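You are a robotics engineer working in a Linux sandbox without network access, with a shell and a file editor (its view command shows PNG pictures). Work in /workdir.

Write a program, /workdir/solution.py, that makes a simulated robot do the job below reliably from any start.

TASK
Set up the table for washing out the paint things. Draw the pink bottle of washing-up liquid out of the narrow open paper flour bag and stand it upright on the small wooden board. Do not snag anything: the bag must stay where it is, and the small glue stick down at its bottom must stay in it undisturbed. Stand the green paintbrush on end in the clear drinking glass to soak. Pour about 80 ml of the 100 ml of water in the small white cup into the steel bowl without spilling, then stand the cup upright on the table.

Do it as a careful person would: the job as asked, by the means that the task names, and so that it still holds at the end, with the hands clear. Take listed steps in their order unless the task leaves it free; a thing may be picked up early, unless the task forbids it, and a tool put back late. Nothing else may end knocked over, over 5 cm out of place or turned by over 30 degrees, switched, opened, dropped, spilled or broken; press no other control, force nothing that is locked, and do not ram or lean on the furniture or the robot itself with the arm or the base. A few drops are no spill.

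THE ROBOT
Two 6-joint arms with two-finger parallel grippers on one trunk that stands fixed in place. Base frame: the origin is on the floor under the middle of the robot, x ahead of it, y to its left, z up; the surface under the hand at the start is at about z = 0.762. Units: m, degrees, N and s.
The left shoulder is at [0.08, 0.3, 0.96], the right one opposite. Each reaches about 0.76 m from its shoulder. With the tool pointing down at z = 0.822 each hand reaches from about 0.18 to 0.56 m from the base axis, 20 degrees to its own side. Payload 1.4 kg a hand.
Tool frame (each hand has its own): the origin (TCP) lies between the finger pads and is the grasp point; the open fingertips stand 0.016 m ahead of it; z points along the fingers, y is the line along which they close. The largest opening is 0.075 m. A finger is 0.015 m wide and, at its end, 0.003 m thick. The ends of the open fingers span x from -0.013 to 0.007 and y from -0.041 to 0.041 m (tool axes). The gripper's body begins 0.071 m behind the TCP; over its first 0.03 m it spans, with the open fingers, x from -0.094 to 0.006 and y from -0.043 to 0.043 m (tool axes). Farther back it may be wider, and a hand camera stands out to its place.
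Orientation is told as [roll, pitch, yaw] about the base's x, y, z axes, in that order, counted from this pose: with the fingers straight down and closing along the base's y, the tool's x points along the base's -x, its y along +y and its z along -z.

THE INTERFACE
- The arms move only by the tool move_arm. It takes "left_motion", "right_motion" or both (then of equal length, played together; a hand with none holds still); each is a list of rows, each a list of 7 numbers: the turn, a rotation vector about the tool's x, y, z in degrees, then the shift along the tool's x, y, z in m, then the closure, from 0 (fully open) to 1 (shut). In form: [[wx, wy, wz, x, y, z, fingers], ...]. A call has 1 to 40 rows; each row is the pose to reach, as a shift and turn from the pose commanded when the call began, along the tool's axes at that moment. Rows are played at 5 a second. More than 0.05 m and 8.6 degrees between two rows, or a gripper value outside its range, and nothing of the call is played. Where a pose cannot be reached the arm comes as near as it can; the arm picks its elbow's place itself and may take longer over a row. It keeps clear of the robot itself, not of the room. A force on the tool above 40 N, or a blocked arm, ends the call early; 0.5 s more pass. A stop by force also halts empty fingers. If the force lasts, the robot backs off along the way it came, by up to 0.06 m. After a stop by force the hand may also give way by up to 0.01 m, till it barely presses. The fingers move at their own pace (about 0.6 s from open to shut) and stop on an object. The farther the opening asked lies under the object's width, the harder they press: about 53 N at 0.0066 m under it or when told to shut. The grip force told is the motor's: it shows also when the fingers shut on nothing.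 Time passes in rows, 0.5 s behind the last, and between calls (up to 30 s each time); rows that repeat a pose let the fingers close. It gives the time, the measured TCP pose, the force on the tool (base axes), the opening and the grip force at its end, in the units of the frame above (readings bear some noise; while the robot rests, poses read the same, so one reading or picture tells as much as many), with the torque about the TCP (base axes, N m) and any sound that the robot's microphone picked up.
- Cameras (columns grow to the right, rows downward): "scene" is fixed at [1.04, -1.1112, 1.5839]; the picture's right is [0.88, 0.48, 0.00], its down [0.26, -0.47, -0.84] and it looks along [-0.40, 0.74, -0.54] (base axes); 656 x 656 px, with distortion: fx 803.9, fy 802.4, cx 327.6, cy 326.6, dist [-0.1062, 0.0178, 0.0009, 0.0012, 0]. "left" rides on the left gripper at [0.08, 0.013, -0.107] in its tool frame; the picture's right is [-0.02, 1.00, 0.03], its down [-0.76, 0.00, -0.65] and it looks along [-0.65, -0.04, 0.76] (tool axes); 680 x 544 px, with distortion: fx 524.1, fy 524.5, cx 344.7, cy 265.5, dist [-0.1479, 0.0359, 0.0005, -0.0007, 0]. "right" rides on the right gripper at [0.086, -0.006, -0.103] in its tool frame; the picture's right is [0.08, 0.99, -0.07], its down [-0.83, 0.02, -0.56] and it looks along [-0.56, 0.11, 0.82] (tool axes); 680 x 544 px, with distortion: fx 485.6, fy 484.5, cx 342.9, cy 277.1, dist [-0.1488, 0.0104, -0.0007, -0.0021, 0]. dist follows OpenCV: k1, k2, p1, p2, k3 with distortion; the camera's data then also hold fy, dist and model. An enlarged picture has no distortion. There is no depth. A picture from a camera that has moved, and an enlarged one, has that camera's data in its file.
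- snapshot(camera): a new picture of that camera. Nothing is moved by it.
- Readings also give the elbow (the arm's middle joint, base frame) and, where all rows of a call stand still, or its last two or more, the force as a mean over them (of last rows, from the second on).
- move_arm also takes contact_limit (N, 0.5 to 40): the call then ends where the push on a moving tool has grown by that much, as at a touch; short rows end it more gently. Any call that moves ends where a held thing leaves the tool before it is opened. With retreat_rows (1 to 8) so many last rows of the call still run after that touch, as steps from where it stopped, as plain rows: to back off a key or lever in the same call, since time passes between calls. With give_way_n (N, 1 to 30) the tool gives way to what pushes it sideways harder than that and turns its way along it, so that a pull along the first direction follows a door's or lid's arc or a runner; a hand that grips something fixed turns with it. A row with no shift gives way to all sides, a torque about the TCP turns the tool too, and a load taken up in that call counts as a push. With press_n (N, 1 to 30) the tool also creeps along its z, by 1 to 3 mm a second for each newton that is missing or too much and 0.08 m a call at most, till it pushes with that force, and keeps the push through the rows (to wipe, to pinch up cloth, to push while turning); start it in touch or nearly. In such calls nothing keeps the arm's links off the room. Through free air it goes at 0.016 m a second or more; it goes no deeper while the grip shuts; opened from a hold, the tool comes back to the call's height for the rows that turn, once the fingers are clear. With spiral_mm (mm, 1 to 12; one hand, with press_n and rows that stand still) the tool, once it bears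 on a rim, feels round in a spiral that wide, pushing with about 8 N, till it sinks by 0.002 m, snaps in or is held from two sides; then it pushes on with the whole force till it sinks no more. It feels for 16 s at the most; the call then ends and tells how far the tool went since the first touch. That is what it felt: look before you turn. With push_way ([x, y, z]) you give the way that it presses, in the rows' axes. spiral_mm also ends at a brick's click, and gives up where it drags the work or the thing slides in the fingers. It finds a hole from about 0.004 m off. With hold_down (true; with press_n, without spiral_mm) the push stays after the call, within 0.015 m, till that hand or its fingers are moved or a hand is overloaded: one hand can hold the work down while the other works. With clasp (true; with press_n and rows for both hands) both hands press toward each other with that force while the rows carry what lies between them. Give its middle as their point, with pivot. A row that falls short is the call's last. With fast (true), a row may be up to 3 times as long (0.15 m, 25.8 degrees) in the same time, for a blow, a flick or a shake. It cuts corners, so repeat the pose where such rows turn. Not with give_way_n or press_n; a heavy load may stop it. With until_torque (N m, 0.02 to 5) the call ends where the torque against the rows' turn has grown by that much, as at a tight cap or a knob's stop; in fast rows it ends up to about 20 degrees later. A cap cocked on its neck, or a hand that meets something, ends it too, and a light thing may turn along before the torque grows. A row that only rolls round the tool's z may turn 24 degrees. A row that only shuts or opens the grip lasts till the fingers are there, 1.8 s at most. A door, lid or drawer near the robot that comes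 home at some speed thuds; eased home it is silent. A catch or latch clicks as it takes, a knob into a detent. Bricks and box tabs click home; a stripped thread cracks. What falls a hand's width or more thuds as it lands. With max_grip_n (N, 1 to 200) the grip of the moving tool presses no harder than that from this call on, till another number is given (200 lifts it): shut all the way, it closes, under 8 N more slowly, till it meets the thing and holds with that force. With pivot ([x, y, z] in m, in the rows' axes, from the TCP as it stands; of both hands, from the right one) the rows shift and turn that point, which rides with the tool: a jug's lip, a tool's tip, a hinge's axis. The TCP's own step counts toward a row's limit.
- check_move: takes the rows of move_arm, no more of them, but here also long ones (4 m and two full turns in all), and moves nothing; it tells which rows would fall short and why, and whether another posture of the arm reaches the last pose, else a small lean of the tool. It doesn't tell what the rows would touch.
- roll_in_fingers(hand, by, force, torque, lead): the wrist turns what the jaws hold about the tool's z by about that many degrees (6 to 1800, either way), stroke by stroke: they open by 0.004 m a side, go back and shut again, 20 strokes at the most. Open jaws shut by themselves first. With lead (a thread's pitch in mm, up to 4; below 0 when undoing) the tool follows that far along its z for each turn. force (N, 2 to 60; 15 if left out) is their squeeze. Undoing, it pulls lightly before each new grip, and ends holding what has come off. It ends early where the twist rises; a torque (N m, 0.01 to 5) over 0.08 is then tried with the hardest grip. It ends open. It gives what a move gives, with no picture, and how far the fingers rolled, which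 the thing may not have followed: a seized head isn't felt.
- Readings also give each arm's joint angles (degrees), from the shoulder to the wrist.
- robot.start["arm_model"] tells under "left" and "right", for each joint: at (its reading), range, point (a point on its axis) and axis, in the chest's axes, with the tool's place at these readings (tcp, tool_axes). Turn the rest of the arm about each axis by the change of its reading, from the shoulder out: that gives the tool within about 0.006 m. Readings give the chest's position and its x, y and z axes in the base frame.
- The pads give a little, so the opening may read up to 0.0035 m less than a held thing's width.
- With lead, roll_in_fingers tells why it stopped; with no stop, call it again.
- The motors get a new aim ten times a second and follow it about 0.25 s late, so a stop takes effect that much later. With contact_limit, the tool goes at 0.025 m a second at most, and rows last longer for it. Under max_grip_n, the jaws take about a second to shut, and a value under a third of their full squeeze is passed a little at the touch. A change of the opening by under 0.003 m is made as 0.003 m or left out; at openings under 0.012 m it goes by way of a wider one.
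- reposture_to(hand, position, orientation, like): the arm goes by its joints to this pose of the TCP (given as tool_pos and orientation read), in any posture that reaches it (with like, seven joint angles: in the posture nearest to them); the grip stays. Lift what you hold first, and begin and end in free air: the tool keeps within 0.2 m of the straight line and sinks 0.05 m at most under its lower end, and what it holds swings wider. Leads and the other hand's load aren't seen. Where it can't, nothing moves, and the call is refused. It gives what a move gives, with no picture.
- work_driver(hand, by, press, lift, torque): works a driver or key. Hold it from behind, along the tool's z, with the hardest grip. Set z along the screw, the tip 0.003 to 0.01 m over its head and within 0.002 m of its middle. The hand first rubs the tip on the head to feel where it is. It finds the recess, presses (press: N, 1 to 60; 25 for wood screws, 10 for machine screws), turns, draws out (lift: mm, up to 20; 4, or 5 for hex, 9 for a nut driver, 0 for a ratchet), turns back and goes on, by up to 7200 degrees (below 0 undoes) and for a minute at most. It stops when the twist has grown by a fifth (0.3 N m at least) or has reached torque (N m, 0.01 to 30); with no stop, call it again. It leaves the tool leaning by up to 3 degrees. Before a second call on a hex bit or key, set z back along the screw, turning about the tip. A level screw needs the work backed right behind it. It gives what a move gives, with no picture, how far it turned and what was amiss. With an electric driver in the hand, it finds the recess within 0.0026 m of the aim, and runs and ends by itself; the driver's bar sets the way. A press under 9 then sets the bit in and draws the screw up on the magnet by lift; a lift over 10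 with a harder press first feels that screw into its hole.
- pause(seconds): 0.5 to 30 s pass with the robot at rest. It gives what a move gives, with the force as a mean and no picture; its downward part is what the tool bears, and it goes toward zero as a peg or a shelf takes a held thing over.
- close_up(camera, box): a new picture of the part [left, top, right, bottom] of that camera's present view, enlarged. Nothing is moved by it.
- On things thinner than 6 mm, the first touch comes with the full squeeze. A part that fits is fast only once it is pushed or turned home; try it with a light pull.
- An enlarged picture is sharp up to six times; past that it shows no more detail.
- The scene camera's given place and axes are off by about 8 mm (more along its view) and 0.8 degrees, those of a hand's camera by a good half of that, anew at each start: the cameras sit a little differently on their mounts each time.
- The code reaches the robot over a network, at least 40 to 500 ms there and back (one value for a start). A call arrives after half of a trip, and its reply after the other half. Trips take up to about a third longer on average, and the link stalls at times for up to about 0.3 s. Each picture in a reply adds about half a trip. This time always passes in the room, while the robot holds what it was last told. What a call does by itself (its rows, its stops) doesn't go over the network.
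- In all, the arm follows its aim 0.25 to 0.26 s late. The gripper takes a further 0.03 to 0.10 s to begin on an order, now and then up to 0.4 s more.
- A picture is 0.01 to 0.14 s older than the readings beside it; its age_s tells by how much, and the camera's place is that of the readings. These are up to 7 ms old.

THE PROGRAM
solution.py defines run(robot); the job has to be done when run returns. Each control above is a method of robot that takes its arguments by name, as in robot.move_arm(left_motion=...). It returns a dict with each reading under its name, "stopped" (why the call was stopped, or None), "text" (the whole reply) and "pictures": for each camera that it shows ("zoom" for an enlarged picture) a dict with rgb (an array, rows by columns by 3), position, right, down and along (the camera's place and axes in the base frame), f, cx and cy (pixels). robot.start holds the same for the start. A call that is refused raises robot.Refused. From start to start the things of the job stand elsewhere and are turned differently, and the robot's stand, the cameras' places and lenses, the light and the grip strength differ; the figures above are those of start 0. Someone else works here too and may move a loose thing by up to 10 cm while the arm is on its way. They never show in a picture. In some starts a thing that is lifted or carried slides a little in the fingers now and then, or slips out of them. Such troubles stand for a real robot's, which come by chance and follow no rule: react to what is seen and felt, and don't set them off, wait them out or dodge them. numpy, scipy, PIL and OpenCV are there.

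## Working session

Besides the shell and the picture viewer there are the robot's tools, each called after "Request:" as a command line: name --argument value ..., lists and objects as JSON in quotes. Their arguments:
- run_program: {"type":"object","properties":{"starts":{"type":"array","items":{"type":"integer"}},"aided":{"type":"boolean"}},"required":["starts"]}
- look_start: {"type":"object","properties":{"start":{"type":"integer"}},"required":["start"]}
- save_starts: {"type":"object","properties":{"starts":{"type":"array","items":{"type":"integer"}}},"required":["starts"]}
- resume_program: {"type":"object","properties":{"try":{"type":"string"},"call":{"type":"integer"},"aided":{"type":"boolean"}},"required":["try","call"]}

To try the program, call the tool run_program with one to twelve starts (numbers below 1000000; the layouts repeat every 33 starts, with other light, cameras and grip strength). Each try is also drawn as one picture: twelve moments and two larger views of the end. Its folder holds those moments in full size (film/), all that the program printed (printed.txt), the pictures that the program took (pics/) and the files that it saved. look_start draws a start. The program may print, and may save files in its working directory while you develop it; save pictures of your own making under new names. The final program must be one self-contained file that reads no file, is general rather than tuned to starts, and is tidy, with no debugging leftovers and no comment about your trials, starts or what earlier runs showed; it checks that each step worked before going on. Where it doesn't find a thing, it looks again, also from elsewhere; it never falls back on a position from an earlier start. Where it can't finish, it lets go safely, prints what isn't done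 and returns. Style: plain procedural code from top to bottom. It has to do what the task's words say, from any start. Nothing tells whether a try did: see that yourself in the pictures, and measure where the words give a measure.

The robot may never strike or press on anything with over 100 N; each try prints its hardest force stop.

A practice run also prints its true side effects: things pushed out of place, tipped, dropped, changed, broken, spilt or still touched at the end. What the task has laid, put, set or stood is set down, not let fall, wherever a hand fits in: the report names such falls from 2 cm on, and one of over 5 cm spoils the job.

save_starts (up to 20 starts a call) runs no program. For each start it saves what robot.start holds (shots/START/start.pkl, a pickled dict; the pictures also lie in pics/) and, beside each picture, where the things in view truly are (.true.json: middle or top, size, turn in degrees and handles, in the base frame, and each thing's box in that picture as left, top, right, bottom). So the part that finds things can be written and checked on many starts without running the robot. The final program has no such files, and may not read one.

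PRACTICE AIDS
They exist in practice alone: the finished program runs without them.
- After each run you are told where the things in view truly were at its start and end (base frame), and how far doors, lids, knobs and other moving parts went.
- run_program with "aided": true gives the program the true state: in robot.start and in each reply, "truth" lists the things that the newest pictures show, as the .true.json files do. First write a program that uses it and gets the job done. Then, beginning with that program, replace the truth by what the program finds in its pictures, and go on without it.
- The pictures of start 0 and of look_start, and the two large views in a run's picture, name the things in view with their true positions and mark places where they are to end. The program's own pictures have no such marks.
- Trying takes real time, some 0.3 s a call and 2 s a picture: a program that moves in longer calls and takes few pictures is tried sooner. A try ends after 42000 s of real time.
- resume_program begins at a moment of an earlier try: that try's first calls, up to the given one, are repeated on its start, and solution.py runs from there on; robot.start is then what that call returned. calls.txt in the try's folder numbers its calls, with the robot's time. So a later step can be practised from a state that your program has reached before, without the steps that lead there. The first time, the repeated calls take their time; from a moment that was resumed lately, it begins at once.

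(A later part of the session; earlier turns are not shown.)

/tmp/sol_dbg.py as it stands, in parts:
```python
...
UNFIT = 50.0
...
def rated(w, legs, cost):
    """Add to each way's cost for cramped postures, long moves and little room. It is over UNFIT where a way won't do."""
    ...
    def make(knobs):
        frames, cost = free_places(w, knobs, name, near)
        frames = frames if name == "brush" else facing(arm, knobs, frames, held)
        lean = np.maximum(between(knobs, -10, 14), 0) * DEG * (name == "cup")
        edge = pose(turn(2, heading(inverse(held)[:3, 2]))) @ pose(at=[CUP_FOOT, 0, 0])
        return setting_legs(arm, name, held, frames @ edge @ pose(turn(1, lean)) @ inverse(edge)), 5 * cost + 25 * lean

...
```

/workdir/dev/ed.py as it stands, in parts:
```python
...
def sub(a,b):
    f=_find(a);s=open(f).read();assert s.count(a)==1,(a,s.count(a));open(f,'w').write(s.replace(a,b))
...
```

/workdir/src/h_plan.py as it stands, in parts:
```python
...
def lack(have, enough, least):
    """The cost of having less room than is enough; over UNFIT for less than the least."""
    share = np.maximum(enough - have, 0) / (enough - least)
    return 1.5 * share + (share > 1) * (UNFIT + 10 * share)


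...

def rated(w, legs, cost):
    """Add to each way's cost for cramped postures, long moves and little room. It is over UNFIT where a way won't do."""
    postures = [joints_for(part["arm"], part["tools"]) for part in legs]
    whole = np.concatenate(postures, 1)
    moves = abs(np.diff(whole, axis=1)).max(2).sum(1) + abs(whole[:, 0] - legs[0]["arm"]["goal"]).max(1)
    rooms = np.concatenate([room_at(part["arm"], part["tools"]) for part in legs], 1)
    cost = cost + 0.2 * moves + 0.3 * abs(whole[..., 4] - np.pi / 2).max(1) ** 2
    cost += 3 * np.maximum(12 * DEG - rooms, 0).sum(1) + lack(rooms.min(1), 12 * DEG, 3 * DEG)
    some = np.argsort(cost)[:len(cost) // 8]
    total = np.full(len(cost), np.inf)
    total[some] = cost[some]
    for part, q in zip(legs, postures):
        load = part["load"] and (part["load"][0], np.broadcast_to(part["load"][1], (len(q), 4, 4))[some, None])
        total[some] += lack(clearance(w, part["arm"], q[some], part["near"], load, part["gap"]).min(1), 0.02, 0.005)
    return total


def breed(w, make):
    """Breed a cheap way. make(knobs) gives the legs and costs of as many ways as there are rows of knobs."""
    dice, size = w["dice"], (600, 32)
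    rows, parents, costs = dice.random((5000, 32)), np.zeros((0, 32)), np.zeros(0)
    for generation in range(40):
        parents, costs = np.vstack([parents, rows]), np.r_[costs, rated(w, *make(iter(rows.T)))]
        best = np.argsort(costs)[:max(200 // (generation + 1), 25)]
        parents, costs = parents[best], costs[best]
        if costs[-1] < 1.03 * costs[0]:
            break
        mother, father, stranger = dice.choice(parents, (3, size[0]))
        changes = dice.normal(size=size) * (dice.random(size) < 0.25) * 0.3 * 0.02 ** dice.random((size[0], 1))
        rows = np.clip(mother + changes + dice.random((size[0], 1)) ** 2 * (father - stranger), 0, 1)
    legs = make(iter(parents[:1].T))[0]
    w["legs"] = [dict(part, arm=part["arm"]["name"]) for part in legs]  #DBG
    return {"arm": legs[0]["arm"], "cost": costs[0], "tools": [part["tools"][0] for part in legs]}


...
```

```bash
cd /workdir && cat src/f_move.py src/g_find.py dev/dbg.py; cat /tmp/g.py; cat dev/pre.py
```

```text
# ---------------------------------------------------------------- moving

PARKED = np.array([0, -25, 100, 60, 90, 0]) * DEG


def tool_of(arm):
    return tool_at(arm, arm["q"])


def start_afresh(w, arm):
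    """After a stop all motors are told to stay where they were read. Let the arm come to rest and go on from there."""
    for each in w["arms"].values():
        each["order"] = each["read"]
    arm["was_stopped"] = True
    take_readings(w, w["robot"].pause(seconds=1.5))
    arm["weight"] *= arm["gap"] > 0.005
    refresh_arms(w)
    arm["goal"] = arm["q"]


def send(w, arm, orders, **options):
    """Play joint orders, one to a row. Raises RuntimeError if the arm is stopped on the way."""
    fine = [arm["order"]]
    for order in orders:
        step = difference(tool_at(arm, fine[-1]), tool_at(arm, order))
        parts = int(max(length(step[:3]) / 0.045, length(step[3:]) / (8 * DEG))) + 1
        fine.extend(np.linspace(fine[-1], order, parts + 1)[1:])
    for first in range(1, len(fine), 40):
        part = np.array(fine[first:first + 40])
        steps = inverse(tool_at(arm, arm["order"])) @ tool_at(arm, part)
        rows = np.c_[to_vector(steps[:, :3, :3]) / DEG, steps[:, :3, 3], np.full(len(part), arm["closure"])]
        reply = w["robot"].move_arm(**{arm["name"] + "_motion": rows.tolist()}, **options)
        take_readings(w, reply)
        arm["order"] = part[-1]
        log_move(w, arm, reply, len(part))  #DBG
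        if reply["stopped"] or "out of reach" in reply["text"]:
            start_afresh(w, arm)
            raise RuntimeError(f"the {arm['name']} arm was stopped ({reply['stopped'] or 'out of reach'})")


def orders_for(arm, path, ways, weights):
    """What the motors must be told so that the soft arm truly takes these postures under its load."""
    sag = np.asarray(weights)[..., None] * levers(arm, path, arm["hook"]) / STIFFNESS
    drag = ways * friction(arm, path, weights) + np.where(ways > 0, arm["drag"][1], arm["drag"][0])
    return np.clip(path - arm["offsets"] - bending(arm, path, ways, weights) - sag + drag, JOINT_LOW, JOINT_HIGH)


def follow(w, arm, path, pace=1.0, weight=None):
    """Move along a path of postures, easing in and out. With weight, the load borne changes to that on the way."""
    path = np.vstack([arm["goal"], path])
    tools = tool_at(arm, path)
    steps = difference(tools[:-1], tools[1:])
    cost = np.max([length(steps[:, :3]) / 0.04, length(steps[:, 3:]) / (7 * DEG),
                   abs(np.diff(path, axis=0)).max(1) / (10 * DEG)], 0) / pace
    run = np.r_[0, np.cumsum(cost + 1e-6)]
    weights = [arm["weight"], arm["weight"] if weight is None else weight]
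    calls = int(run[-1] / 34) + 1
    arm["came_from"] = path
    for call in range(calls):
        rows = int(max(min(1.5 * run[-1] / calls, run[-1] / calls + 4), 2 * np.ptp(weights))) + 1
        speed = np.minimum(np.minimum(np.arange(rows) + 1, rows - np.arange(rows)), 5)
        at = (call + np.r_[0, np.cumsum(speed), speed.sum()] / speed.sum()) * run[-1] / calls
        postures = np.array([np.interp(at, run, column) for column in path.T]).T
        ways = []
        for change in np.diff(postures, axis=0):
            arm["way"] = np.where((abs(change) > 1e-5) & (np.ptp(postures, axis=0) > 0.15 * DEG), np.sign(change), arm["way"])
            ways.append(arm["way"])
        borne = np.interp(at[1:], run[[0, -1]], weights)
        arm["goal"], arm["weight"] = postures[-1], borne[-1]
        send(w, arm, orders_for(arm, postures[1:], np.array(ways), borne))
    arm["came_from"] = None


def settle(w, arm, within=0.0015, tries=3):
    """Work off what friction has left between the arm and its goal, and learn that friction."""
    for _ in range(tries):
        off = difference(tool_of(arm), tool_at(arm, arm["goal"]))
        if length(off[:3]) < within and length(off[3:]) < within / 0.1:
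            return
        short = np.clip(arm["goal"] - arm["q"], -1.5 * DEG, 1.5 * DEG)
        for k in np.flatnonzero(abs(short) > 0.09 * DEG):
            arm["drag"][int(arm["way"][k] > 0), k] += short[k]
            arm["way"][k] = np.sign(short[k])
        most = 0.3 * DEG + 1.5 * friction(arm, arm["q"], arm["weight"])
        arm["drag"] = np.clip(arm["drag"], -most, most)
        send(w, arm, [orders_for(arm, arm["goal"], arm["way"], arm["weight"])] * 2)


def go_straight(w, arm, tools, pace=1.0, weight=None, strict=True):
    """Move the tool on straight lines to one pose, or through several; if not strict, as near to them as the arm gets."""
    corners = np.concatenate([tool_at(arm, arm["goal"])[None], tools.reshape(-1, 4, 4)])
    share = np.linspace(0.1, 1, 10)[:, None]
    line = nudged(corners[:-1, None], share * difference(corners[:-1], corners[1:])[:, None]).reshape(-1, 4, 4)
    if strict and room_at(arm, line).min() < -5 * DEG:
        raise RuntimeError(f"a pose is beyond the {arm['name']} arm's reach")
    path, now = joints_for(arm, line), astray(arm, arm["read"], w["x"])
    for _ in range(4):
        path = (path + joints_for(arm, shifted(line, now - astray(arm, np.maximum(path, JOINT_LOW), w["x"])))) / 2
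    follow(w, arm, path, pace, weight)


def levelled(arm, path, held):
    """The postures, with the tool turned about its own point so that what it holds is upright."""
    tools = tool_at(arm, path)
    axis = (tools @ held)[..., :3, 2]
    fix = unit(np.cross(axis, UP)) * np.arccos(np.clip(axis[..., 2:], -1, 1))
    return joints_for(arm, pose(from_vector(fix) @ tools[..., :3, :3], tools[..., :3, 3]))


def find_route(w, arm, goal):
    """A path of postures that keeps clear of everything and keeps a bottle or cup upright; None if there is none."""
    start, load, t = arm["goal"], load_of(w, arm), np.linspace(0, 1, 31)[:, None]
    ends = np.minimum(clearance(w, arm, np.array([start, goal]), load=load), 0.04)
    wanted = np.minimum(0.04, np.minimum(ends[0] + 0.15 * t[:, 0], ends[1] + 0.15 * (1 - t[:, 0])))[1:-1] - 0.002
    best = (np.inf, None)
    for spread, count in ((0.0, 1), (0.4, 40), (0.8, 50), (1.0, 50), (1.7, 80), (0.6, 150), (1.2, 150)):
        bends = spread * DEG * (w["dice"].normal(size=(2, count, 1, 6)) * [15, 20, 25, 25, 20, 20] - [0, 20, 10, 0, 0, 0])
        paths = start + t * (goal - start) + 3 * t * (1 - t) * ((1 - t) * bends[0] + t * bends[1])
        paths[:, 1:-1] = np.clip(paths[:, 1:-1], JOINT_LOW + arm["offsets"], JOINT_HIGH + arm["offsets"])
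        if load and load[0] != "brush":
            paths[:, 1:-1] = levelled(arm, paths[:, 1:-1], load[1])
        room = clearance(w, arm, paths[:, 1:-1], load=load)
        jumps = abs(np.diff(paths, axis=1)).max(-1)
        lacking = np.maximum(wanted - room, 0).max(1)
        safe = (room > np.minimum(wanted - 0.004, 0.012)).all(1) & (jumps.max(1) < 25 * DEG)
        safe &= joint_room(arm, paths).min(1) > -3 * DEG
        cost = np.where(safe, jumps.sum(1) + 100 * lacking, np.inf)
        if cost.min() < best[0]:
            best = (cost.min(), paths[cost.argmin()])
            if lacking[cost.argmin()] < 0.004:
                break
    return best[1]


def travel(w, arm, goal, pace=1.0):
    """Go to a posture by a clear way; from a place too cramped for one, rise first."""
    if abs(goal - arm["goal"]).max() > 0.2 * DEG:
        arm["drag"] = 0.3 * arm["drag"]
        path = find_route(w, arm, goal)
        if path is None:
            log("  no route; rising")  #DBG
            go_straight(w, arm, shifted(tool_of(arm), 0.06 * UP), 0.3, strict=False)
            path = find_route(w, arm, goal)
        if path is None:
            raise RuntimeError(f"there is no clear way for the {arm['name']} arm")
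        follow(w, arm, path[1:], pace)


def park(w, arm):
    if abs(PARKED - arm["goal"]).max() > 8 * DEG and not load_of(w, arm):
        travel(w, arm, PARKED)


def set_fingers(w, arm, gap, force=200):
    arm["closure"] = float(np.clip(1 - gap / WIDEST_GAP, 0, 1))
    send(w, arm, [arm["order"]] * 2, max_grip_n=force)


# ---------------------------------------------------------------- finding the things

def aim_camera(w, arm, name, point, like=PARKED, distance=None, steep=False):
    """Bring a hand's camera to a free view of a point, in a posture near the one given. False if there is none."""
    q = like + w["dice"].normal(size=(30000, 6)) * [40, 20, 25, 35, 25, 15] * DEG
    q = q[joint_room(arm, q) > 3 * DEG]
    eyes = tool_at(arm, q) @ camera_seat(w, arm)
    seen = carried(inverse(eyes), [point])[:, 0]
    aside = length(unit(seen) - unit(np.array([0, -0.22, 1.0])))
    cost = length((q - like) * [0.5, 1.5, 1, 0.5, 0.5, 0.5]) + 2 * aside
    rise = unit(eyes[:, :3, 3] - point)[:, 2]
    cost += 12 * abs(rise - 0.85) if steep else 4 * np.maximum(0.5 - rise, 0)
    cost += 5 * abs(length(seen) - distance) if distance else 0
    best = np.argsort(np.where(aside < 0.2, cost, np.inf))[:min((aside < 0.2).sum(), 150)]
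    if len(best) == 0:
        return False
    around = point + 0.6 * SHAPES[name][2] * arc(1.0, 0)[:-1:8]
    hidden = np.array([1 - in_the_open(w, arm["name"], eye, around, name).mean() for eye in eyes[best, :3, 3]])
    usable = (hidden < 0.4) & (clearance(w, arm, q[best], load=load_of(w, arm)) > 0.04)
    if usable.any():
        travel(w, arm, q[best[np.where(usable, cost[best] + 3 * hidden, np.inf).argmin()]])
    return usable.any()


def free_arms(w, point):
    """The arms that hold nothing, the one nearest to a point first."""
    return sorted((arm for arm in w["arms"].values() if not load_of(w, arm)), key=lambda arm: length(point - arm["shoulder"]))


def middle_of(w, name):
    return carried(thing_pose(w, name), [SHAPES[name][1]])[0]


def search_missing(w, camera):
    picture = take_picture(w, camera)
    for name in THINGS:
        if name not in w["things"]:
            in_bag = name == "bottle" and "bag" in w["things"] and search(w, picture, name, middle_of(w, "bag"))
            if not in_bag:
                search(w, picture, name)


def cross_check(w, name):
    """Look from another side at what only the scene camera has shown, and search on if it proves to be something else."""
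    for _ in range(3):
        if name not in w["things"] or any(seen["camera"] != "scene" for seen in sightings_of(w, name)):
            return
        arm = free_arms(w, middle_of(w, name))[0]
        if share_in_sight(w, arm["name"], name) < 0.8:
            if not aim_camera(w, arm, name, middle_of(w, name), distance=0.45) or name in sight_all(w, arm["name"]):
                return
        if look_at(w, arm["name"], name) != "gone":
            return
        log("  MISTAKEN", name, 1000 * thing_pose(w, name)[:3, 3])  #DBG
        w["mistaken"].append((name, thing_pose(w, name)[:3, 3]))
        for seen in sightings_of(w, name):
            seen["rows"], seen["values"] = 0 * seen["rows"], 0 * seen["values"]
        del w["things"][name]
        search(w, take_picture(w, "scene"), name)


def search_from_above(w):
    """Look with the hands' cameras for what is still missing, first where the scene camera can't see."""
    x, y = np.meshgrid(np.arange(0.1, 0.9, 0.05), np.arange(-0.9, 0.9, 0.05))
    spots = xyz(x.ravel(), y.ravel(), table_height(w) + 0.03)
    room = elbow_room(w, spots, None)
    chance = (room > 0.03) * np.where(visible(w, "scene", spots, None), 1.0, 5.0)
    if w["things"]:
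        chance *= np.exp(-(length(spots - np.mean([middle_of(w, name) for name in w["things"]], 0)) / 0.35) ** 2)
    for _ in range(12):
        missing = [name for name in THINGS if name not in w["things"]]
        if not missing:
            break
        spot = spots[(np.exp(-(length(spots - spots[:, None]) / 0.1) ** 2) @ chance * (room > 0.03)).argmax()]
        arm = free_arms(w, spot)[0]
        chance[length(spots - spot) < 0.1] *= 0.3
        if aim_camera(w, arm, missing[0], spot, distance=0.5):
            sight_all(w, arm["name"])
            search_missing(w, arm["name"])
            shown = in_picture(w["lenses"][arm["name"]], carried(inverse(camera_now(w, arm["name"])), spots), 60)
            chance[shown & visible(w, arm["name"], spots, None)] *= 0.2


def survey(w):
    """Find the things that aren't known. Till then the arms keep high above the table."""
    w["headroom"], w["mistaken"] = 0.2, []
    try:
        search_missing(w, "scene")
        for arm in w["arms"].values():
            marks = [name for name in ("bowl", "board", "cup", "bottle") if name in w["things"]]
            for name in sorted(marks, key=lambda name: length(middle_of(w, name) - arm["shoulder"]))[:2]:
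                if not load_of(w, arm) and aim_camera(w, arm, name, middle_of(w, name), distance=0.5):
                    sight_all(w, arm["name"])
        for name in THINGS:
            cross_check(w, name)
        search_from_above(w)
    finally:
        w["headroom"] = 0.0


def look_at(w, camera, name):
    """What a camera, where it now is, shows of a thing's place: "there", "gone", "unclear" or "hidden"."""
    if share_in_sight(w, camera, name) < (0.25 if w["things"][name]["holder"] == camera else 0.5):
        return "hidden"
    return sight(w, picture_of(w, camera, name, thing_pose(w, name), 0.035), name)


def search_nearby(w, camera, name):
    middle = middle_of(w, name)
    return search(w, take_picture(w, camera, middle, 0.14 + SHAPES[name][2]), name, middle)


def review(w):
    """Look over the table for things that someone has moved."""
    there = sight_all(w, "scene") + w["finished"]
    for name in [name for name, thing in w["things"].items() if name not in there and not thing["holder"]]:
        if share_in_sight(w, "scene", name) > 0.75 and look_at(w, "scene", name) != "there":
            search_nearby(w, "scene", name)


def locate(w, name, busy=None):
    """Make sure where a resting thing now is, with whichever camera can see it; the busy arm stays as it is."""
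    if name not in w["things"]:
        raise RuntimeError(f"the {name} was not found")
    idle = [arm["name"] for arm in free_arms(w, middle_of(w, name)) if arm is not busy]
    verdicts = {}
    for camera in ([busy["name"]] if busy else []) + ["scene"] + idle:
        if camera in idle and share_in_sight(w, camera, name) < 0.8:
            aim_camera(w, w["arms"][camera], name, middle_of(w, name))
        verdicts[camera] = look_at(w, camera, name)
        if verdicts[camera] == "there":
            return
    log("  not confirmed:", name, verdicts)  #DBG
    cameras = [camera for camera in verdicts if share_in_sight(w, camera, name) > 0.75 or "gone" in verdicts.values()]
    if not any(search_nearby(w, camera, name) for camera in cameras) and "gone" in verdicts.values():
        del w["things"][name]
        raise RuntimeError(f"the {name} is no longer where it was")

import pickle as _pk, time as _time
_OUT=[];_LOG=[];_MOV=[];_FIT=[];_TR={}
_NM={"washing-up liquid":'bottle',"breakfast board":'board',"paintbrush":'brush',"glass":'glass',"paint cup":'cup',"steel bowl":'bowl',"bag of flour":'bag'}
np.set_printoptions(precision=1,suppress=True,linewidth=200)
_T=[0.]
def log(*a):
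    _OUT.append('%3.0f '%_T[0]+' '.join(('%.2f'%x if isinstance(x,float) else ' '.join(str(x).split()) if isinstance(x,np.ndarray) else str(x)) for x in a));open('log.txt','w').write('\n'.join(_OUT)+'\n')
def log_move(w,a,reply,n):
    _T[0]=reply['time'];hand=a['name']
    _MOV.append(dict(hand=hand,t=reply['time'],n=n,order=a['order'].copy(),read=a['read'].copy(),goal=a['goal'].copy(),q=a['q'].copy(),way=a['way'].copy(),weight=a['weight'],hook=np.array(a['hook']),gap=a['gap'],force=reply[hand+'_force'],told=a['told'],drag=a['drag'].copy()))
    odd=[l for l in reply['text'].split('\n') if not l.startswith(('left_','right_','chest','time')) and 'joints allow' not in l]
    if odd: log('  !!',odd)
def truths(r): return {_NM.get(t['name'],t['name']):t for t in r.get('truth') or [] if 'centre' in t}
def log_start(w): _TR.update(truths(w['robot'].start))
def log_pic(w,cam,r):
    p=dict(list(r['pictures'].values())[0],camera=cam);p['rgb']=cv2.imencode('.jpg',p['rgb'][...,::-1],[cv2.IMWRITE_JPEG_QUALITY,97,cv2.IMWRITE_JPEG_SAMPLING_FACTOR,cv2.IMWRITE_JPEG_SAMPLING_FACTOR_444])[1];_TR.update(truths(r))
    _LOG.append(dict(cam=cam,pic=p,truth=truths(r),t=_T[0],w=_pk.dumps({k:v for k,v in w.items() if k not in("robot","lenses","certainty","legs")})))
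def log_fit(w,p,n,f):
    if not f: log('    .',len(_LOG)-1,p['camera'],n,'none');return
    view,at,wt=f['dbg'];W=240;im=np.clip(view['rgb'],0,255).astype(np.uint8);s=W/im.shape[0];im=cv2.resize(im,(W,W),interpolation=cv2.INTER_AREA)
    for a,k in zip(at,wt): cv2.circle(im,tuple(int(v) for v in np.round(((a+.5)*s-.5)*8)),5,(0,255,255) if k>.5 else (255,0,0),-1,cv2.LINE_AA,3)
    _FIT.append(dict(i=len(_LOG)-1,n=n,cam=p['camera'],found=f['found'],im=cv2.imencode('.jpg',im)[1]))
    if f['found']<=GOOD_FIT: log('    .',len(_LOG)-1,p['camera'],n,'poor',float(f['found']))
_add=add_sighting
def add_sighting(w,p,n,f):
    ok=_add(w,p,n,f)
    if n!='fingers': _FIT[-1].update(ok=ok,misfit=f['misfit'])
    log('    .',len(_LOG)-1,p['camera'],n,float(f['found']),'misfit %.0f'%f['misfit'],'' if ok else 'REFUSED');return ok
_MID=dict(bottle=.1125,board=.006,brush=0,glass=.048,cup=.03,bowl=.046,bag=.094)
def _err(w,n): return 1000*(carried(thing_pose(w,n),[[0,0,_MID[n]]])[0]-_TR[n]['centre']) if n in _TR else 1000*thing_pose(w,n)[:3,3]
def log_things(w): log('things',*[x for n in w['things'] for x in (n,np.round(_err(w,n)).astype(int))])
def log_state(w,a,n,tag):
    o=[]
    if _TR:
        take_picture(w,'scene',middle_of(w,n),.2)
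        if n in _LOG[-1]['truth']: o=['#%d'%(len(_LOG)-1),'err',_err(w,n),'tilt',_TR[n]['tilt'],'%.0f'%(np.arccos(min(thing_pose(w,n)[2,2],1))/DEG)]+(['bag',_TR['bag']['centre'],_TR['bag']['tilt']] if n=='bottle' and 'bag' in _TR else [])
    log('  ',tag,'off',difference(tool_at(a,a['goal']),tool_of(a))/np.repeat([1e-3,DEG],3),'gap %.1f'%(1000*a['gap']),*o)
def log_save(w):
    log('end; pictures',len(_LOG),'moves',len(_MOV),'cpu',_time.process_time())
    _pk.dump(dict(pics=_LOG,moves=_MOV,fits=_FIT,lenses=w['lenses']),open('log.pkl','wb'))
def log_pour(w,arm,c):
    d=-c[-1][2,:3]*[1,1,0];lip=carried(c,[unit(d)*CUP_TOP+UP*.06])[:,0]-thing_pose(w,'bowl')[:3,3];g=inverse(load_of(w,arm)[1])
    log('  pour psi %.0f'%(((heading(d)-heading(g[:3,2]))/DEG+180)%360-180),'lip',lip[1]*1000,lip[-1,2]*1000,'grip',g[:3,3]*1000,'pitch %.0f'%(np.arcsin(-g[2,2])/DEG))
_run=run;_W=[];_ls=log_start
def log_start(w): _W.append(w);_ls(w)
_print=print
def print(s):
    if not s.startswith('Done'): _print(s[:150])
def run(robot):
    try: _run(robot)
    except Exception:
        import traceback;log(traceback.format_exc());_print('CRASH')
    log_save(_W[0])
exec(open('/workdir/dev/pre.py').read())
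np.set_printoptions(precision=1)
L=loadrun('17_95');i=[k for k,l in enumerate(L['pics']) if l['t']>311][0];w,p=at_pic(L,i);a=w['arms']['right']
print(a['base'][:3,3]*1000,thing_pose(w,'bowl')[:3,3]*1000,a['offsets']/DEG,camera_seat(w,a)[:3,3]*1000)
here=thing_pose(w,'cup')
def direct(k):
    legs,c,h=taking_legs(w,a,k,'cup',here);m,mc=using_legs(w,a,k,'cup',h);return legs+m,c+mc
for _ in range(4):
    P=breed(w,direct);T=P['tools'];h=inverse(T[0][1])@here;g=inverse(h);c=T[-1]@h;d=-c[-1][2,:3]*[1,1,0]
    lip=carried(c,[unit(d)*CUP_TOP+UP*.06])[:,0]-thing_pose(w,'bowl')[:3,3]
    print('%.1f'%P['cost'],'pitch %.0f'%(np.arcsin(-g[2,2])/DEG),'short %.0f z %.0f'%(1000*length(g[:2,3]),1000*g[2,3]),'psi %.0f'%(((heading(d)-heading(g[:3,2]))/DEG+180)%360-180),lip[1]*1000,lip[-1,2].round(3),'room',np.concatenate([room_at(a,t) for t in T])/DEG,'clr',1000*np.concatenate([clearance(w,a,joints_for(a,l['tools'][0]),l['near'],l['load'] and ('cup',h),l['gap']) for l in w['legs']]))
import os;os.environ['OMP_NUM_THREADS']='1';os.environ['OPENBLAS_NUM_THREADS']='1'
import sys,pickle,time,glob;sys.path.insert(0,'/workdir')
from tab import truth
from mont import mont
for _f in sorted(glob.glob('/workdir/src/*.py')): exec(compile(open(_f).read(),_f,'exec'))
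np.set_printoptions(precision=2,suppress=True,linewidth=200)
FITS=[]
def log(*a): pass
def log_pic(*a): pass
def log_move(*a): pass
def log_fit(w,p,n,f):
    if f: FITS.append((n,f))
def tpose(t,n):
    c=np.array(t['centre'],float)
    if n!='brush': c[2]=t['foot_top_z'][0]
    return pose(turn(2,t['yaw']*DEG),c)
def dbgim(m,txt='',W=260):
    view,at,w=m['dbg'];im=np.clip(view['rgb'],0,255).astype(np.uint8);s=W/im.shape[0];im=cv2.resize(im,(W,W),interpolation=cv2.INTER_CUBIC)
    for a,k in zip(at,w): cv2.circle(im,tuple(np.round(((a+.5)*s-.5)*8).astype(int)),5,(0,255,255) if k>.5 else (255,0,0),-1,cv2.LINE_AA,3)
    cv2.putText(im,f"{m['found']:.2f} "+txt,(20,14),0,.45,(255,255,0));return im
class Still:
    def __init__(s,k): s.start=pickle.load(open(f'/workdir/shots/{k}/start.pkl','rb'))
    def snapshot(s,camera): return {'pictures':{camera:s.start['pictures'][camera]}}
    def close_up(s,camera,box): return {'pictures':{'zoom':s.start['pictures'][camera]}}
def true_world(s):
    T=truth(s);w=new_world(Still(s))
    if s==7: T['glass']=dict(centre=[.68,-.02,.8],yaw=0,foot_top_z=[.76,0])
    if 'bag' not in T:
        b=T['bottle'];T['bag']=dict(b,centre=list(carried(tpose(b,'bottle'),[[.015,0,0]])[0]))
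    for n in THINGS: note_standing(w,n,tpose(T[n],n))
    for a in w['arms'].values(): a['read']=PARKED;a['goal']=PARKED
    refresh_arms(w);return w
def loadrun(r):
    r=r.split('_');L=pickle.load(open(f'/workdir/runs/{int(r[0]):03d}_start{r[1]}/log.pkl','rb'));return L
def at_pic(L,i):
    l=L['pics'][i];w=pickle.loads(l['w']);w['lenses']=L['lenses'];p=dict(l['pic']);p['rgb']=cv2.imdecode(p['rgb'],1)[...,::-1].copy();return w,p
def unwrap(p,frame):
    eye=inverse(frame)[:3,3];z=np.arange(.062,-.004,-.00025)[:,None];a=heading(eye)+np.pi+np.linspace(-1,1,130);r=CUP_FOOT-CUP_WALL+(CUP_TOP-CUP_FOOT)*z/CUP_HEIGHT
    im=sample(p['rgb'].astype(np.float32),pixels(p,carried(frame,xyz(r*np.cos(a),r*np.sin(a),z).reshape(-1,3)))).reshape(len(z),-1,3)
    im=np.clip(im*230/np.percentile(im,97),0,255).astype(np.uint8)
    for k in range(0,61,5): im[8+4*(60-k),:8 if k%10==0 else 4]=(255,0,0)
    cv2.putText(im,'el%.0f'%(np.arcsin(unit(eye-.05*UP)[2])/DEG),(60,255),0,.4,(255,255,0));return im
_ap=at_pic
def at_pic(L,i):
    w,p=_ap(L,i)
    for a in w['arms'].values():
        if 'stretch_slot' not in a: doubt_stretch(w,a)
    return w,p
```

```bash
cd /workdir && nproc && time python3 /tmp/g.py; ./lg 17_95 290 420; ls runs | tail -40
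```

```text
2
[  47.5 -297.6  962.8] [ 833.1 -309.2  768.4] [ 0.4  0.2 -0.1 -4.5  1.   2.3] [  92.6  -10.9 -112.8]
111.3 pitch 32 short 11 z 37 psi 78 [-69.7  40.2 188.8] 0.166 room [ 18.8  31.5  31.5 -14.9 -12.1 -16.7 -18.8 -18.3 -15.2] clr [69.2 13.9 53.  48.5 39.6 37.6 38.7 44.7 54.9]
116.7 pitch 28 short 10 z 34 psi 77 [-75.2 -16.4 161.4] 0.145 room [49.5 54.6 54.6 14.7 16.7 13.9 12.7 13.4 15.4] clr [ 47.1 -52.2  37.5  24.1  14.2  17.2  18.3  26.   35.6]
87.6 pitch 29 short 10 z 49 psi -72 [-72.6 -33.6 161.3] 0.105 room [42.4 51.6 59.1 22.7 24.8 -4.3 -4.5 -3.8 -3. ] clr [66.7 15.7 53.  37.2 27.2 16.5 10.2  7.4  6.6]
79.8 pitch 26 short 11 z 55 psi 69 [-74.4 -15.9  98.2] 0.104 room [44.6 51.5 59.  57.  58.6 12.3 12.4 13.  14.1] clr [62.  14.1 53.  29.9 26.7 -2.2 -2.2 -3.5 -1.6]
302 == pour_water
306 level picture 89
306 water step 0.19 43.75 ml 99.15
312 plan cup right 2.60 slide [-16.6 38.6 99.3 -2.5 93.5 3.1]
356 at wall off [-1.3 1.1 -2.3 0.2 0.4 0. ] gap 75.0 #98 err [ 3.9 6. -0.7] tilt 0 0
373 slid off [ 0.9 0.2 -0.4 0.2 -0.1 -0.1] gap 6.3 #99 err [ 4.6 6.9 -0.7] tilt 1 0
386 plan cup right 31.25 relay [-16.5 31.5 112.3 4.3 80.2 -15.3]
008_start29
008_start5
009_start5
010_start17
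010_start5
011_start132
011_start38
011_start40
011_start42
011_start45
011_start46
011_start51
011_start62
013_start51
014_start132
015_start62
016_start34
016_start36
016_start41
016_start44
016_start47
016_start48
016_start52
016_start53
016_start54
016_start55
016_start57
016_start58
017_start165
017_start50
017_start59
017_start60
017_start61
017_start63
017_start64
017_start65
017_start71
017_start75
017_start84
017_start95
real	0m11.674s
user	0m10.851s
sys	0m0.302s
```

```bash
cd /workdir && cat src/b_vision.py; cat dev/t8.py; cat dev/par.sh; cat tab.py | head -30
```

```text
# ---------------------------------------------------------------- the things' shapes

# A thing's frame lies in the middle of its foot with z up; the brush's lies in its middle with x toward the bristles.
CUP_HEIGHT, CUP_TOP, CUP_FOOT, CUP_WALL, CUP_FLOOR = 0.060, 0.0338, 0.0305, 0.0033, 0.005
BOWL_HEIGHT, BOWL_TOP = 0.092, 0.1095
GLASS_HEIGHT, GLASS_TOP, GLASS_FLOOR = 0.096, 0.0377, 0.009
BOTTLE_HEIGHT, COLLAR_HEIGHT, COLLAR_RADIUS = 0.225, 0.203, 0.015
BOARD_HALF = np.array([0.055, 0.09, 0.006])
BAG_HALF, BAG_FLOOR = np.array([0.0605, 0.0405, 0.094]), 0.003
BRUSH_HALF, BRUSH_RADIUS = 0.101, 0.0065

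# Colour axes along which a thing stands out from what is behind it; ANY takes every kind of edge.
ANY = np.zeros(3)
LIGHT = unit(np.array([1.0, 1.0, 1.0]))
GREEN = unit(np.array([-1.0, 1.6, -0.6]))
PINK = unit(np.array([0.7, -1.2, 0.5]))
WOOD = unit(np.array([1.0, 0.1, -1.0]))

# The step in colour at which an edge counts half, for the things whose edges are faint.
CONTRAST = {"glass": 5.0, "bottle": 11.0}


def arc(radius, z, middle=0.0, half=np.pi):
    angle = middle + np.linspace(-half, half, 49)
    return xyz(radius * np.cos(angle), radius * np.sin(angle), z)


def grazing(eye, radius, z, slope):
    """How far round from the eye's side a cone's wall turns out of sight."""
    return np.arccos(np.clip((radius + slope * (eye[2] - z)) / (length(eye[:2]) + 1e-9), -1, 1))


def flanks(eye, low, high):
    """The two outline edges of a cone's wall between two (radius, z) rings."""
    half = grazing(eye, *low, (high[0] - low[0]) / (high[1] - low[1]))
    radius, z = np.array([low, high]).T
    angles = [heading(eye) - half, heading(eye) + half] if 0.1 < half < 3.0 else []
    return [xyz(radius * np.cos(a), radius * np.sin(a), z) for a in angles]


def cup_edges(eye):
    front, half = heading(eye), grazing(eye, CUP_FOOT, 0, (CUP_TOP - CUP_FOOT) / CUP_HEIGHT)
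    middle, top = UP * CUP_HEIGHT / 2, UP * CUP_HEIGHT
    edges = [(line, middle, ANY) for line in flanks(eye, (CUP_FOOT, 0), (CUP_TOP, CUP_HEIGHT))]
    near, far = (front, half), (front + np.pi, np.pi - half)
    edges.append((arc(CUP_FOOT, 0, *(near if eye[2] > 0 else far)), middle, ANY))
    edges.append((arc(CUP_TOP, CUP_HEIGHT, *(far if eye[2] > CUP_HEIGHT else near)), middle, ANY))
    if eye[2] - CUP_HEIGHT > 0.1 * length(eye):
        edges.append((arc(CUP_TOP - CUP_WALL, CUP_HEIGHT), top, -LIGHT))
    return edges


def bowl_edges(eye):
    return [(arc(BOWL_TOP, BOWL_HEIGHT - 0.001), UP * BOWL_HEIGHT, ANY)]


def glass_edges(eye):
    front, half = heading(eye), grazing(eye, 0.0285, 0, 0.055)
    lines = flanks(eye, (0.0353, 0.055), (GLASS_TOP, 0.094)) + flanks(eye, (0.0293, 0.005), (0.0315, 0.043))
    lines += [arc(0.0363, GLASS_HEIGHT), arc(0.0285, 0.042), arc(0.0281, 0.001, front, half),
              arc(0.027, GLASS_FLOOR, front, half)]
    return [(line, UP * 0.05, ANY) for line in lines]


def bottle_edges(eye):
    front, half = heading(eye), grazing(eye, COLLAR_RADIUS, 0, 0)
    cap = flanks(eye, (COLLAR_RADIUS, 0.196), (COLLAR_RADIUS, 0.208)) + flanks(eye, (0.0097, 0.215), (0.009, 0.222))
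    edges = [(line, UP * 0.21, ANY) for line in cap + [arc(0.0083, 0.2237, front + np.pi, np.pi - half)]]
    edges.append((arc(COLLAR_RADIUS, 0.195, front, 0.8 * half), UP * 0.21, -PINK))
    neck = [flanks(eye, (0.0175, 0.175), (0.014, 0.188))]
    return edges + [(line, UP * 0.18, PINK) for lines in neck for line in lines]


def rounded(half_x, half_y, corner):
    """A rectangle with round corners, as a closed line and its outward directions."""
    angle = np.concatenate([np.linspace(k, k + 1, 6) for k in range(4)] + [[0.0]]) * np.pi / 2
    signs = np.repeat([[1, 1, 0], [-1, 1, 0], [-1, -1, 0], [1, -1, 0], [1, 1, 0]], [6, 6, 6, 6, 1], axis=0)
    outward = xyz(np.cos(angle), np.sin(angle), 0)
    return signs * xyz(half_x - corner, half_y - corner, 0) + corner * outward, outward


def board_edges(eye):
    line, outward = rounded(BOARD_HALF[0], BOARD_HALF[1], 0.0155)
    line[:, 2] = np.where(((eye - line) * outward).sum(1) > 0, 0.0015, 0.0105)
    return [(line, UP * 0.006, WOOD)]


def bag_edges(eye):
    ring, outward = rounded(0.058, 0.037, 0.012)
    bearing = heading((ring - eye) @ turn(2, heading(-eye)))
    facing = ((eye - ring) * outward).sum(1) > 0
    lines = [ring[k] + xyz(0, 0, [0.025, 0.165]) for k in (bearing.argmin(), bearing.argmax()) if facing.any()]
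    lines += [ring[k:k + 2] + 0.005 * UP for k in np.flatnonzero(facing[:-1] & facing[1:])]
    return [(line, UP * 0.1, ANY) for line in lines + [ring + 0.1815 * UP]]


def brush_edges(eye):
    side = unit(np.cross([1.0, 0, 0], eye))
    toward = np.cross(side, [1.0, 0, 0])
    across = np.linspace(-0.9, 0.9, 7)[:, None]
    near = BRUSH_RADIUS * (np.sin(across) * side + np.cos(across) * toward)
    edges = [(xyz([-0.097, 0.046], 0, 0) + s * BRUSH_RADIUS * side, 0 * UP, GREEN) for s in (-1, 1)]
    ends = [((near if eye[0] > -BRUSH_HALF else -near) + [-0.1, 0, 0], 0 * UP, GREEN),
            (near + [0.049, 0, 0], 0 * UP, GREEN)]
    return edges + 3 * ends


def finger_edges(eye):
    """The outline of the wide open fingers, in the tool's frame."""
    outer = np.array([[0.006, 0.0396, 0.0145], [0.007, 0.0439, -0.0135], [0.007, 0.0554, -0.041]])
    inner = np.array([[0.005, 0.0375, 0.0161], [-0.0087, 0.0375, 0.0155], [-0.0422, 0.0379, -0.032]])
    return [(line * [1, s, 1], xyz(0.007, s * 0.0375, -0.02), ANY) for line in (outer, inner) for s in (-1, 1)]


# For each thing: its edges as seen from an eye, and the middle and radius of a ball that holds them.
SHAPES = {"cup": (cup_edges, [0, 0, 0.03], 0.045), "bowl": (bowl_edges, [0, 0, 0.09], 0.11),
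          "glass": (glass_edges, [0, 0, 0.05], 0.06), "bottle": (bottle_edges, [0, 0, 0.195], 0.035),
          "board": (board_edges, [0, 0, 0.006], 0.105), "brush": (brush_edges, [-0.02, 0, 0], 0.085),
          "bag": (bag_edges, [0, 0, 0.1], 0.115), "fingers": (finger_edges, [0, 0, -0.01], 0.06)}


def edge_points(name, eye):
    """Evenly spaced points on a thing's edges, each with its tangent, a point on the inner side and its colour axis."""
    make, _, radius = SHAPES[name]
    parts = []
    for line, inside, colour in make(eye):
        run = np.r_[0, np.cumsum(length(np.diff(line, axis=0)))]
        count = int(round(run[-1] / (radius / 16)))
        at = (np.arange(count) + 0.5) / max(count, 1) * run[-1]
        k = np.searchsorted(run, at)
        tangent = unit(line[k] - line[k - 1])
        parts.append(np.broadcast_arrays(line[k] + tangent * (at - run[k])[:, None], tangent, inside, colour))
    return np.concatenate(parts, 1)


# ---------------------------------------------------------------- measuring in pictures

def told_camera(picture):
    u, _, vt = np.linalg.svd(np.array([picture["right"], picture["down"], picture["along"]]).T)
    return pose(u @ vt, picture["position"])


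def pixels(picture, points):
    """Where points in the camera's own axes show in a picture; far outside it for those beside or behind the lens."""
    depth = np.maximum(points[..., 2], 1e-4)
    x, y = points[..., 0] / depth, points[..., 1] / depth
    k1, k2, p1, p2, k3 = picture.get("dist", np.zeros(5))
    r = np.minimum(x * x + y * y, 1.5)
    gain = 1 + r * (k1 + r * (k2 + r * k3))
    skew = 2 * np.clip(p2 * x + p1 * y, -0.01, 0.01)
    return np.stack([picture["f"] * (x * (gain + skew) + p2 * r) + picture["cx"],
                     picture.get("fy", picture["f"]) * (y * (gain + skew) + p1 * r) + picture["cy"]], -1)


def in_picture(picture, points, margin=3):
    at = pixels(picture, points)
    return ((at > margin) & (at < np.array(picture["rgb"].shape[1::-1]) - 1 - margin)).all(-1)


def sample(image, at):
    """The image's values at an array of (column, row) places."""
    count = at.size // 2
    rows = np.zeros((count // 256 + 1, 256, 2), np.float32)
    rows.reshape(-1, 2)[:count] = np.clip(at, -1e4, 1e4).reshape(-1, 2)
    out = cv2.remap(image, rows, None, cv2.INTER_LINEAR, borderMode=cv2.BORDER_REPLICATE)
    return out.reshape((-1,) + image.shape[2:])[:count].reshape(at.shape[:-1] + image.shape[2:])


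def straight_view(picture, middle, radius, slack):
    """The part of a picture around a point as an ideal camera aimed at that point would show it."""
    along = unit(middle)
    right = unit(np.cross([0, 1.0, 0], along))
    axes = np.array([right, np.cross(along, right), along]).T
    focal = min(110 * length(middle) / radius, 1.2 * picture["f"])
    half = int(focal * np.tan(min(1.15 * (radius + slack) / length(middle), 0.95))) + 12
    grid = (np.arange(2 * half + 1) - half) / focal
    rgb = cv2.GaussianBlur(picture["rgb"].astype(np.float32), (0, 0), max(0.4 * picture["f"] / focal, 0.3))
    image = sample(rgb, pixels(picture, xyz(grid[None], grid[:, None], 1) @ axes.T))
    return {"rgb": image, "f": focal, "cx": half, "cy": half, "axes": axes}


def slopes(image, blur):
    """The image's colour gradients along columns and rows, scaled to the height of a step."""
    smooth = cv2.GaussianBlur(image, (0, 0), blur)
    return [cv2.Sobel(smooth, cv2.CV_32F, *order, scale=0.31 * np.hypot(blur, 1.0)) for order in ((1, 0), (0, 1))]


def edge_strength(gradients, at, normal, colour, contrast):
    """0 to 1: how clearly an edge with this outward normal and colour shows at each place."""
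    gx, gy = (sample(g, at) for g in gradients)
    across = gx * normal[..., :1] + gy * normal[..., 1:]
    along = gx * normal[..., 1:] - gy * normal[..., :1]
    coloured = colour.any(-1)
    step = np.where(coloured, np.maximum(-(across * colour).sum(-1), 0), length(across))
    skew = np.where(coloured, abs((along * colour).sum(-1)), length(along))
    step = np.maximum(step - 1.5 * skew, 0)
    return step / (step + contrast)


def outline_in(view, frame, model):
    """Pixel places and outward normals of a thing's edge points."""
    points, tangents, insides, _ = model
    at, ahead, inside = (pixels(view, carried(frame, p)) for p in (points, points + 1e-3 * tangents, insides))
    normal = unit(ahead - at)[..., ::-1] * [1, -1]
    return at, normal * np.where(((at - inside) * normal).sum(-1) < 0, -1, 1)[..., None]


def best_shift(view, frame, model, middle, slack, contrast):
    """Slide a thing's outline over the view, at several distances, and give the pose where it fits best."""
    centre = carried(frame, [middle])[0]
    span = slack * view["f"] / centre[2]
    step = np.clip(span / 22, 1.5, 4.0)
    gradients = slopes(view["rgb"], 0.6 * step)
    grid = np.arange(-int(span / step), int(span / step) + 1) * step
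    shifts = np.stack(np.meshgrid(grid, grid), -1).reshape(-1, 2)
    shifts = shifts[length(shifts) <= span + 1e-6].astype(np.float32)
    depths = int(min(0.6 * slack, 0.02) / centre[2] / 0.03)
    best = (-1.0, frame)
    for nearer in np.arange(-depths, depths + 1) * 0.03:
        trial = shifted(frame, -nearer * centre)
        at, normal = (a.astype(np.float32) for a in outline_in(view, trial, model))
        score = edge_strength(gradients, at + shifts[:, None], normal, model[3].astype(np.float32), contrast).mean(1)
        if score.max() > best[0]:
            best = (score.max(), shifted(trial, np.r_[shifts[score.argmax()], 0] * centre[2] * (1 - nearer) / view["f"]))
    return best[1]


def measure(picture, name, guess, slack, unhidden, tilt=3 * DEG, least=0.4):
    """Fit a thing's edges near a guessed pose in the camera's axes.

    Gives the pose, the information matrix of a nudge to it, and the share of edge points that were found
    (less if those that run one way are missing); None if less than the least share of the thing is in sight.
    """
    _, middle, radius = SHAPES[name]
    contrast = CONTRAST.get(name, 15.0)

    def in_sight(frame):
        model = edge_points(name, inverse(frame)[:3, 3])
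        points = carried(frame, model[0])
        keep = in_picture(picture, points) & unhidden(points)
        return model[:, keep] if keep.mean() > least else None

    model = in_sight(guess)
    if model is None:
        return None
    view = straight_view(picture, carried(guess, [middle])[0], radius, slack)
    aim = pose(view["axes"])
    first = frame = best_shift(view, inverse(aim) @ guess, model, middle, slack, contrast)
    gradients = slopes(view["rgb"], 0.8)
    offsets = np.arange(-10, 10.1, 0.5)
    prior = np.diag(np.repeat([0.01 + 0.02 * length(guess[:3, 3]), tilt], 3) ** -2.0)
    to_middle = pose(at=middle)
    for width in (4.0, 3.0, 2.5, 2.0, 1.5, 1.2, 1.0, 1.0):
        if width in (4.0, 2.0):
            model = in_sight(aim @ frame)
            if model is None:
                return None
        at, normal = outline_in(view, frame, model)
        strength = edge_strength(gradients, at[:, None] + offsets[:, None] * normal[:, None],
                                 normal[:, None], model[3][:, None], contrast)
        before, here, after = strength[:, :-2], strength[:, 1:-1], strength[:, 2:]
        peak_at = offsets[1:-1] + 0.25 * np.clip((after - before) / (2 * here - before - after + 1e-6), -1, 1)
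        pull = ((here > before) & (here >= after)) * here ** 2 * np.exp(-0.5 * (peak_at / width) ** 2)
        miss = (pull * peak_at).sum(1) / (pull.sum(1) + 1e-9)
        weight = pull.sum(1) / (pull.sum(1) + 0.1)
        trials = nudged(frame @ to_middle, 1e-5 * np.eye(6)) @ inverse(to_middle)
        slope = ((pixels(view, carried(trials, model[0])) - at) * normal).sum(-1).T / 1e-5
        information = slope.T @ (weight[:, None] * slope) / (2.5 * width) ** 2
        drift = difference(first @ to_middle, frame @ to_middle)
        change = np.linalg.solve(information + prior, slope.T @ (weight * miss) / (2.5 * width) ** 2 - prior @ drift)
        frame = nudged(frame @ to_middle, change) @ inverse(to_middle)
    both = np.kron(np.eye(2), view["axes"])
    spare = 3 * np.eye(2)
    by_direction = np.linalg.solve(normal.T @ normal + spare, normal.T @ (weight[:, None] * normal) + spare / 2)
    found = min(weight.mean(), 0.25 + np.linalg.eigvals(by_direction).real.min())
    return {"pose": aim @ frame, "information": both @ information @ both.T, "found": found,
            "mean": weight.mean(),  #DBG
            "dbg": (view, at, weight), "dbg2": (model, frame, normal, miss, slope),  #DBG
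            }

exec(open('/workdir/dev/pre.py').read())
for s in map(int,sys.argv[1:]):
    w=true_world(s);o=f'{s:2d}';t=time.time()
    for n in ('bottle','brush','cup'):
      try:
        p=plan_taking(w,n);o+=f" | {p['arm']['name'][0]} {p['cost']:.1f}"+' '+p['kind'].replace('direct','')
        if n=='cup':
            held=inverse(p['tools'][0][1])@thing_pose(w,n);b=thing_pose(w,'bowl')[:3,3]
            o+=f" p{np.arcsin(-p['tools'][0][1][2,2])/DEG:.0f}"
            if p['kind']=='slide': o+=f' at{inverse(held)[:3,3]*1000}'
            if p['kind']=='direct':
                c=p["tools"][3]@held;d=-c[-1][2,:3]*[1,1,0];lip=carried(c,[unit(d)*CUP_TOP+UP*.06])[:,0]-b
                o+=f" z{inverse(held)[2,3]*1000:.0f} psi{((heading(d)-heading(inverse(held)[:3,2]))/DEG+180)%360-180:.0f} off{length(lip[0,:2])*1000:.0f} h{lip[0,2]*1000:.0f}-{lip[-1,2]*1000:.0f}"
      except RuntimeError: o+=f' | {n} NONE'
      if n=='bottle': note_standing(w,n,thing_pose(w,'board'))
      if n=='brush': del w['things'][n]
    print(o,f'{time.time()-t:.0f}s')
par () 
{ 
    python3 $1 $(seq 0 16) > v/a.txt 2>&1 & python3 $1 $(seq 17 32) > v/b.txt 2>&1;
    wait;
    cat v/a.txt v/b.txt
}
par $1
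import json,sys,glob
import numpy as np
names={"washing-up liquid":'bottle',"breakfast board":'board',"paintbrush":'brush',"glass":'glass',"paint cup":'cup',"steel bowl":'bowl',"bag of flour":'bag'}
def truth(s):
    T={}
    for c in ('scene','left','right'):
        for x in json.load(open(f'/workdir/shots/{s}/pics/000_{c}.true.json'))['things']:
            if 'centre' in x: T[names.get(x['name'],x['name'])]=x
    return T
ss=sorted(int(p.split('/')[-1]) for p in glob.glob('/workdir/shots/*'))
if __name__=='__main__':
  for s in ss:
    T=truth(s); o=f'{s:3d} '
    for n in ['bottle','board','brush','glass','cup','bowl']:
        if n not in T: o+=f'{n} none'.ljust(24); continue
        c=T[n]['centre']; o+=f"{n[:3]} {c[0]:.2f},{c[1]:5.2f} L{100*np.hypot(c[0]-.06,c[1]-.3)-2:.0f} R{100*np.hypot(c[0]-.06,c[1]+.3)-2:.0f} |"
    print(o, [n for n in T if n not in names.values()], T['cup']['size'] if s>32 else '')
```

```bash
cd /workdir && cat dev/ed.py && cp -r src /tmp/src_bak17 && python3 - <<'E'
exec(open('dev/ed.py').read())
sub('h_plan','''    """The cost of having less room than is enough; over UNFIT for less than the least."""
    share = np.maximum(enough - have, 0) / (enough - least)
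    return 1.5 * share + (share > 1) * (UNFIT + 10 * share)''','''    """The cost of having less room than is enough; it soon passes UNFIT for less than the least."""
    share = np.maximum(enough - have, 0) / (enough - least)
    return 1.5 * share + 5 * UNFIT * np.maximum(share - 1, 0)''')
sub('h_plan','def rated(w, legs, cost):','def rated(w, legs, cost, to_beat):')
sub('h_plan','''    some = np.argsort(cost)[:len(cost) // 8]
''','''    some = np.argsort(np.maximum(cost, to_beat), kind="stable")[:len(cost) // 6]
''')
sub('h_plan','rated(w, *make(iter(rows.T)))]','rated(w, *make(iter(rows.T)), costs.max(initial=0))]')
E
sed -i 's/range(4)/range(8)/' /tmp/g.py; time python3 /tmp/g.py
```

```text
import re,glob
def _find(t):
    r=[f for f in sorted(glob.glob('/workdir/src/*.py')) if t in open(f).read()];assert len(r)==1,(t,r);return r[0]
def sub(a,b):
    f=_find(a);s=open(f).read();assert s.count(a)==1,(a,s.count(a));open(f,'w').write(s.replace(a,b))
def redef(name,new):
    f=_find('\ndef '+name+'(');s=open(f).read();i=s.index('\ndef '+name+'(')+1;m=re.search(r'\n\n\n(?=\S)',s[i:]);j=i+m.start() if m else len(s.rstrip('\n'))
    open(f,'w').write(s[:i]+new.strip('\n')+s[j:] if new else s[:i-3]+s[j:])
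[  47.5 -297.6  962.8] [ 833.1 -309.2  768.4] [ 0.4  0.2 -0.1 -4.5  1.   2.3] [  92.6  -10.9 -112.8]
111.3 pitch 32 short 11 z 37 psi 78 [-69.7  40.2 188.8] 0.166 room [ 18.8  31.5  31.5 -14.9 -12.1 -16.7 -18.8 -18.3 -15.2] clr [69.2 13.9 53.  48.5 39.6 37.6 38.7 44.7 54.9]
116.7 pitch 28 short 10 z 34 psi 77 [-75.2 -16.4 161.4] 0.145 room [49.5 54.6 54.6 14.7 16.7 13.9 12.7 13.4 15.4] clr [ 47.1 -52.2  37.5  24.1  14.2  17.2  18.3  26.   35.6]
87.6 pitch 29 short 10 z 49 psi -72 [-72.6 -33.6 161.3] 0.105 room [42.4 51.6 59.1 22.7 24.8 -4.3 -4.5 -3.8 -3. ] clr [66.7 15.7 53.  37.2 27.2 16.5 10.2  7.4  6.6]
79.8 pitch 26 short 11 z 55 psi 69 [-74.4 -15.9  98.2] 0.104 room [44.6 51.5 59.  57.  58.6 12.3 12.4 13.  14.1] clr [62.  14.1 53.  29.9 26.7 -2.2 -2.2 -3.5 -1.6]
87.5 pitch 33 short 10 z 35 psi -79 [-75.1  -4.  153.9] 0.144 room [46.3 57.2 62.4 58.5 59.5 -4.7 -3.1  0.2  7.4] clr [67.8  7.1 52.3 40.5 37.4  7.7 16.5 25.7 36.7]
82.0 pitch 26 short 10 z 52 psi 67 [-75.2 -38.   61.9] 0.074 room [29.7 34.3 34.3 46.5 51.4 14.9 13.2 10.6  7.8] clr [61.   8.3 52.6 17.3 -0.4 -2.7 -1.4 -2.  -3.7]
102.7 pitch 30 short 11 z 50 psi 73 [-61.5  39.9 151.2] 0.113 room [ 43.7  53.8  60.   53.7  54.8 -15.5 -13.1  -9.5  -5.7] clr [70.6 18.7 53.  30.3 24.   7.3 11.1 15.6 20.7]
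123.8 pitch 26 short 11 z 38 psi -73 [-74.5  32.  195. ] 0.15 room [45.8 50.2 57.3 61.1 62.4  5.5  4.7  7.1 10.8] clr [ 43.8 -57.5  36.1  84.5  76.8  48.1  41.   39.1  40.9]Traceback (most recent call last):
  File "<stdin>", line 2, in <module>
TypeError: sub() takes 2 positional arguments but 3 were given

real	0m21.407s
user	0m20.204s
sys	0m0.415s
```

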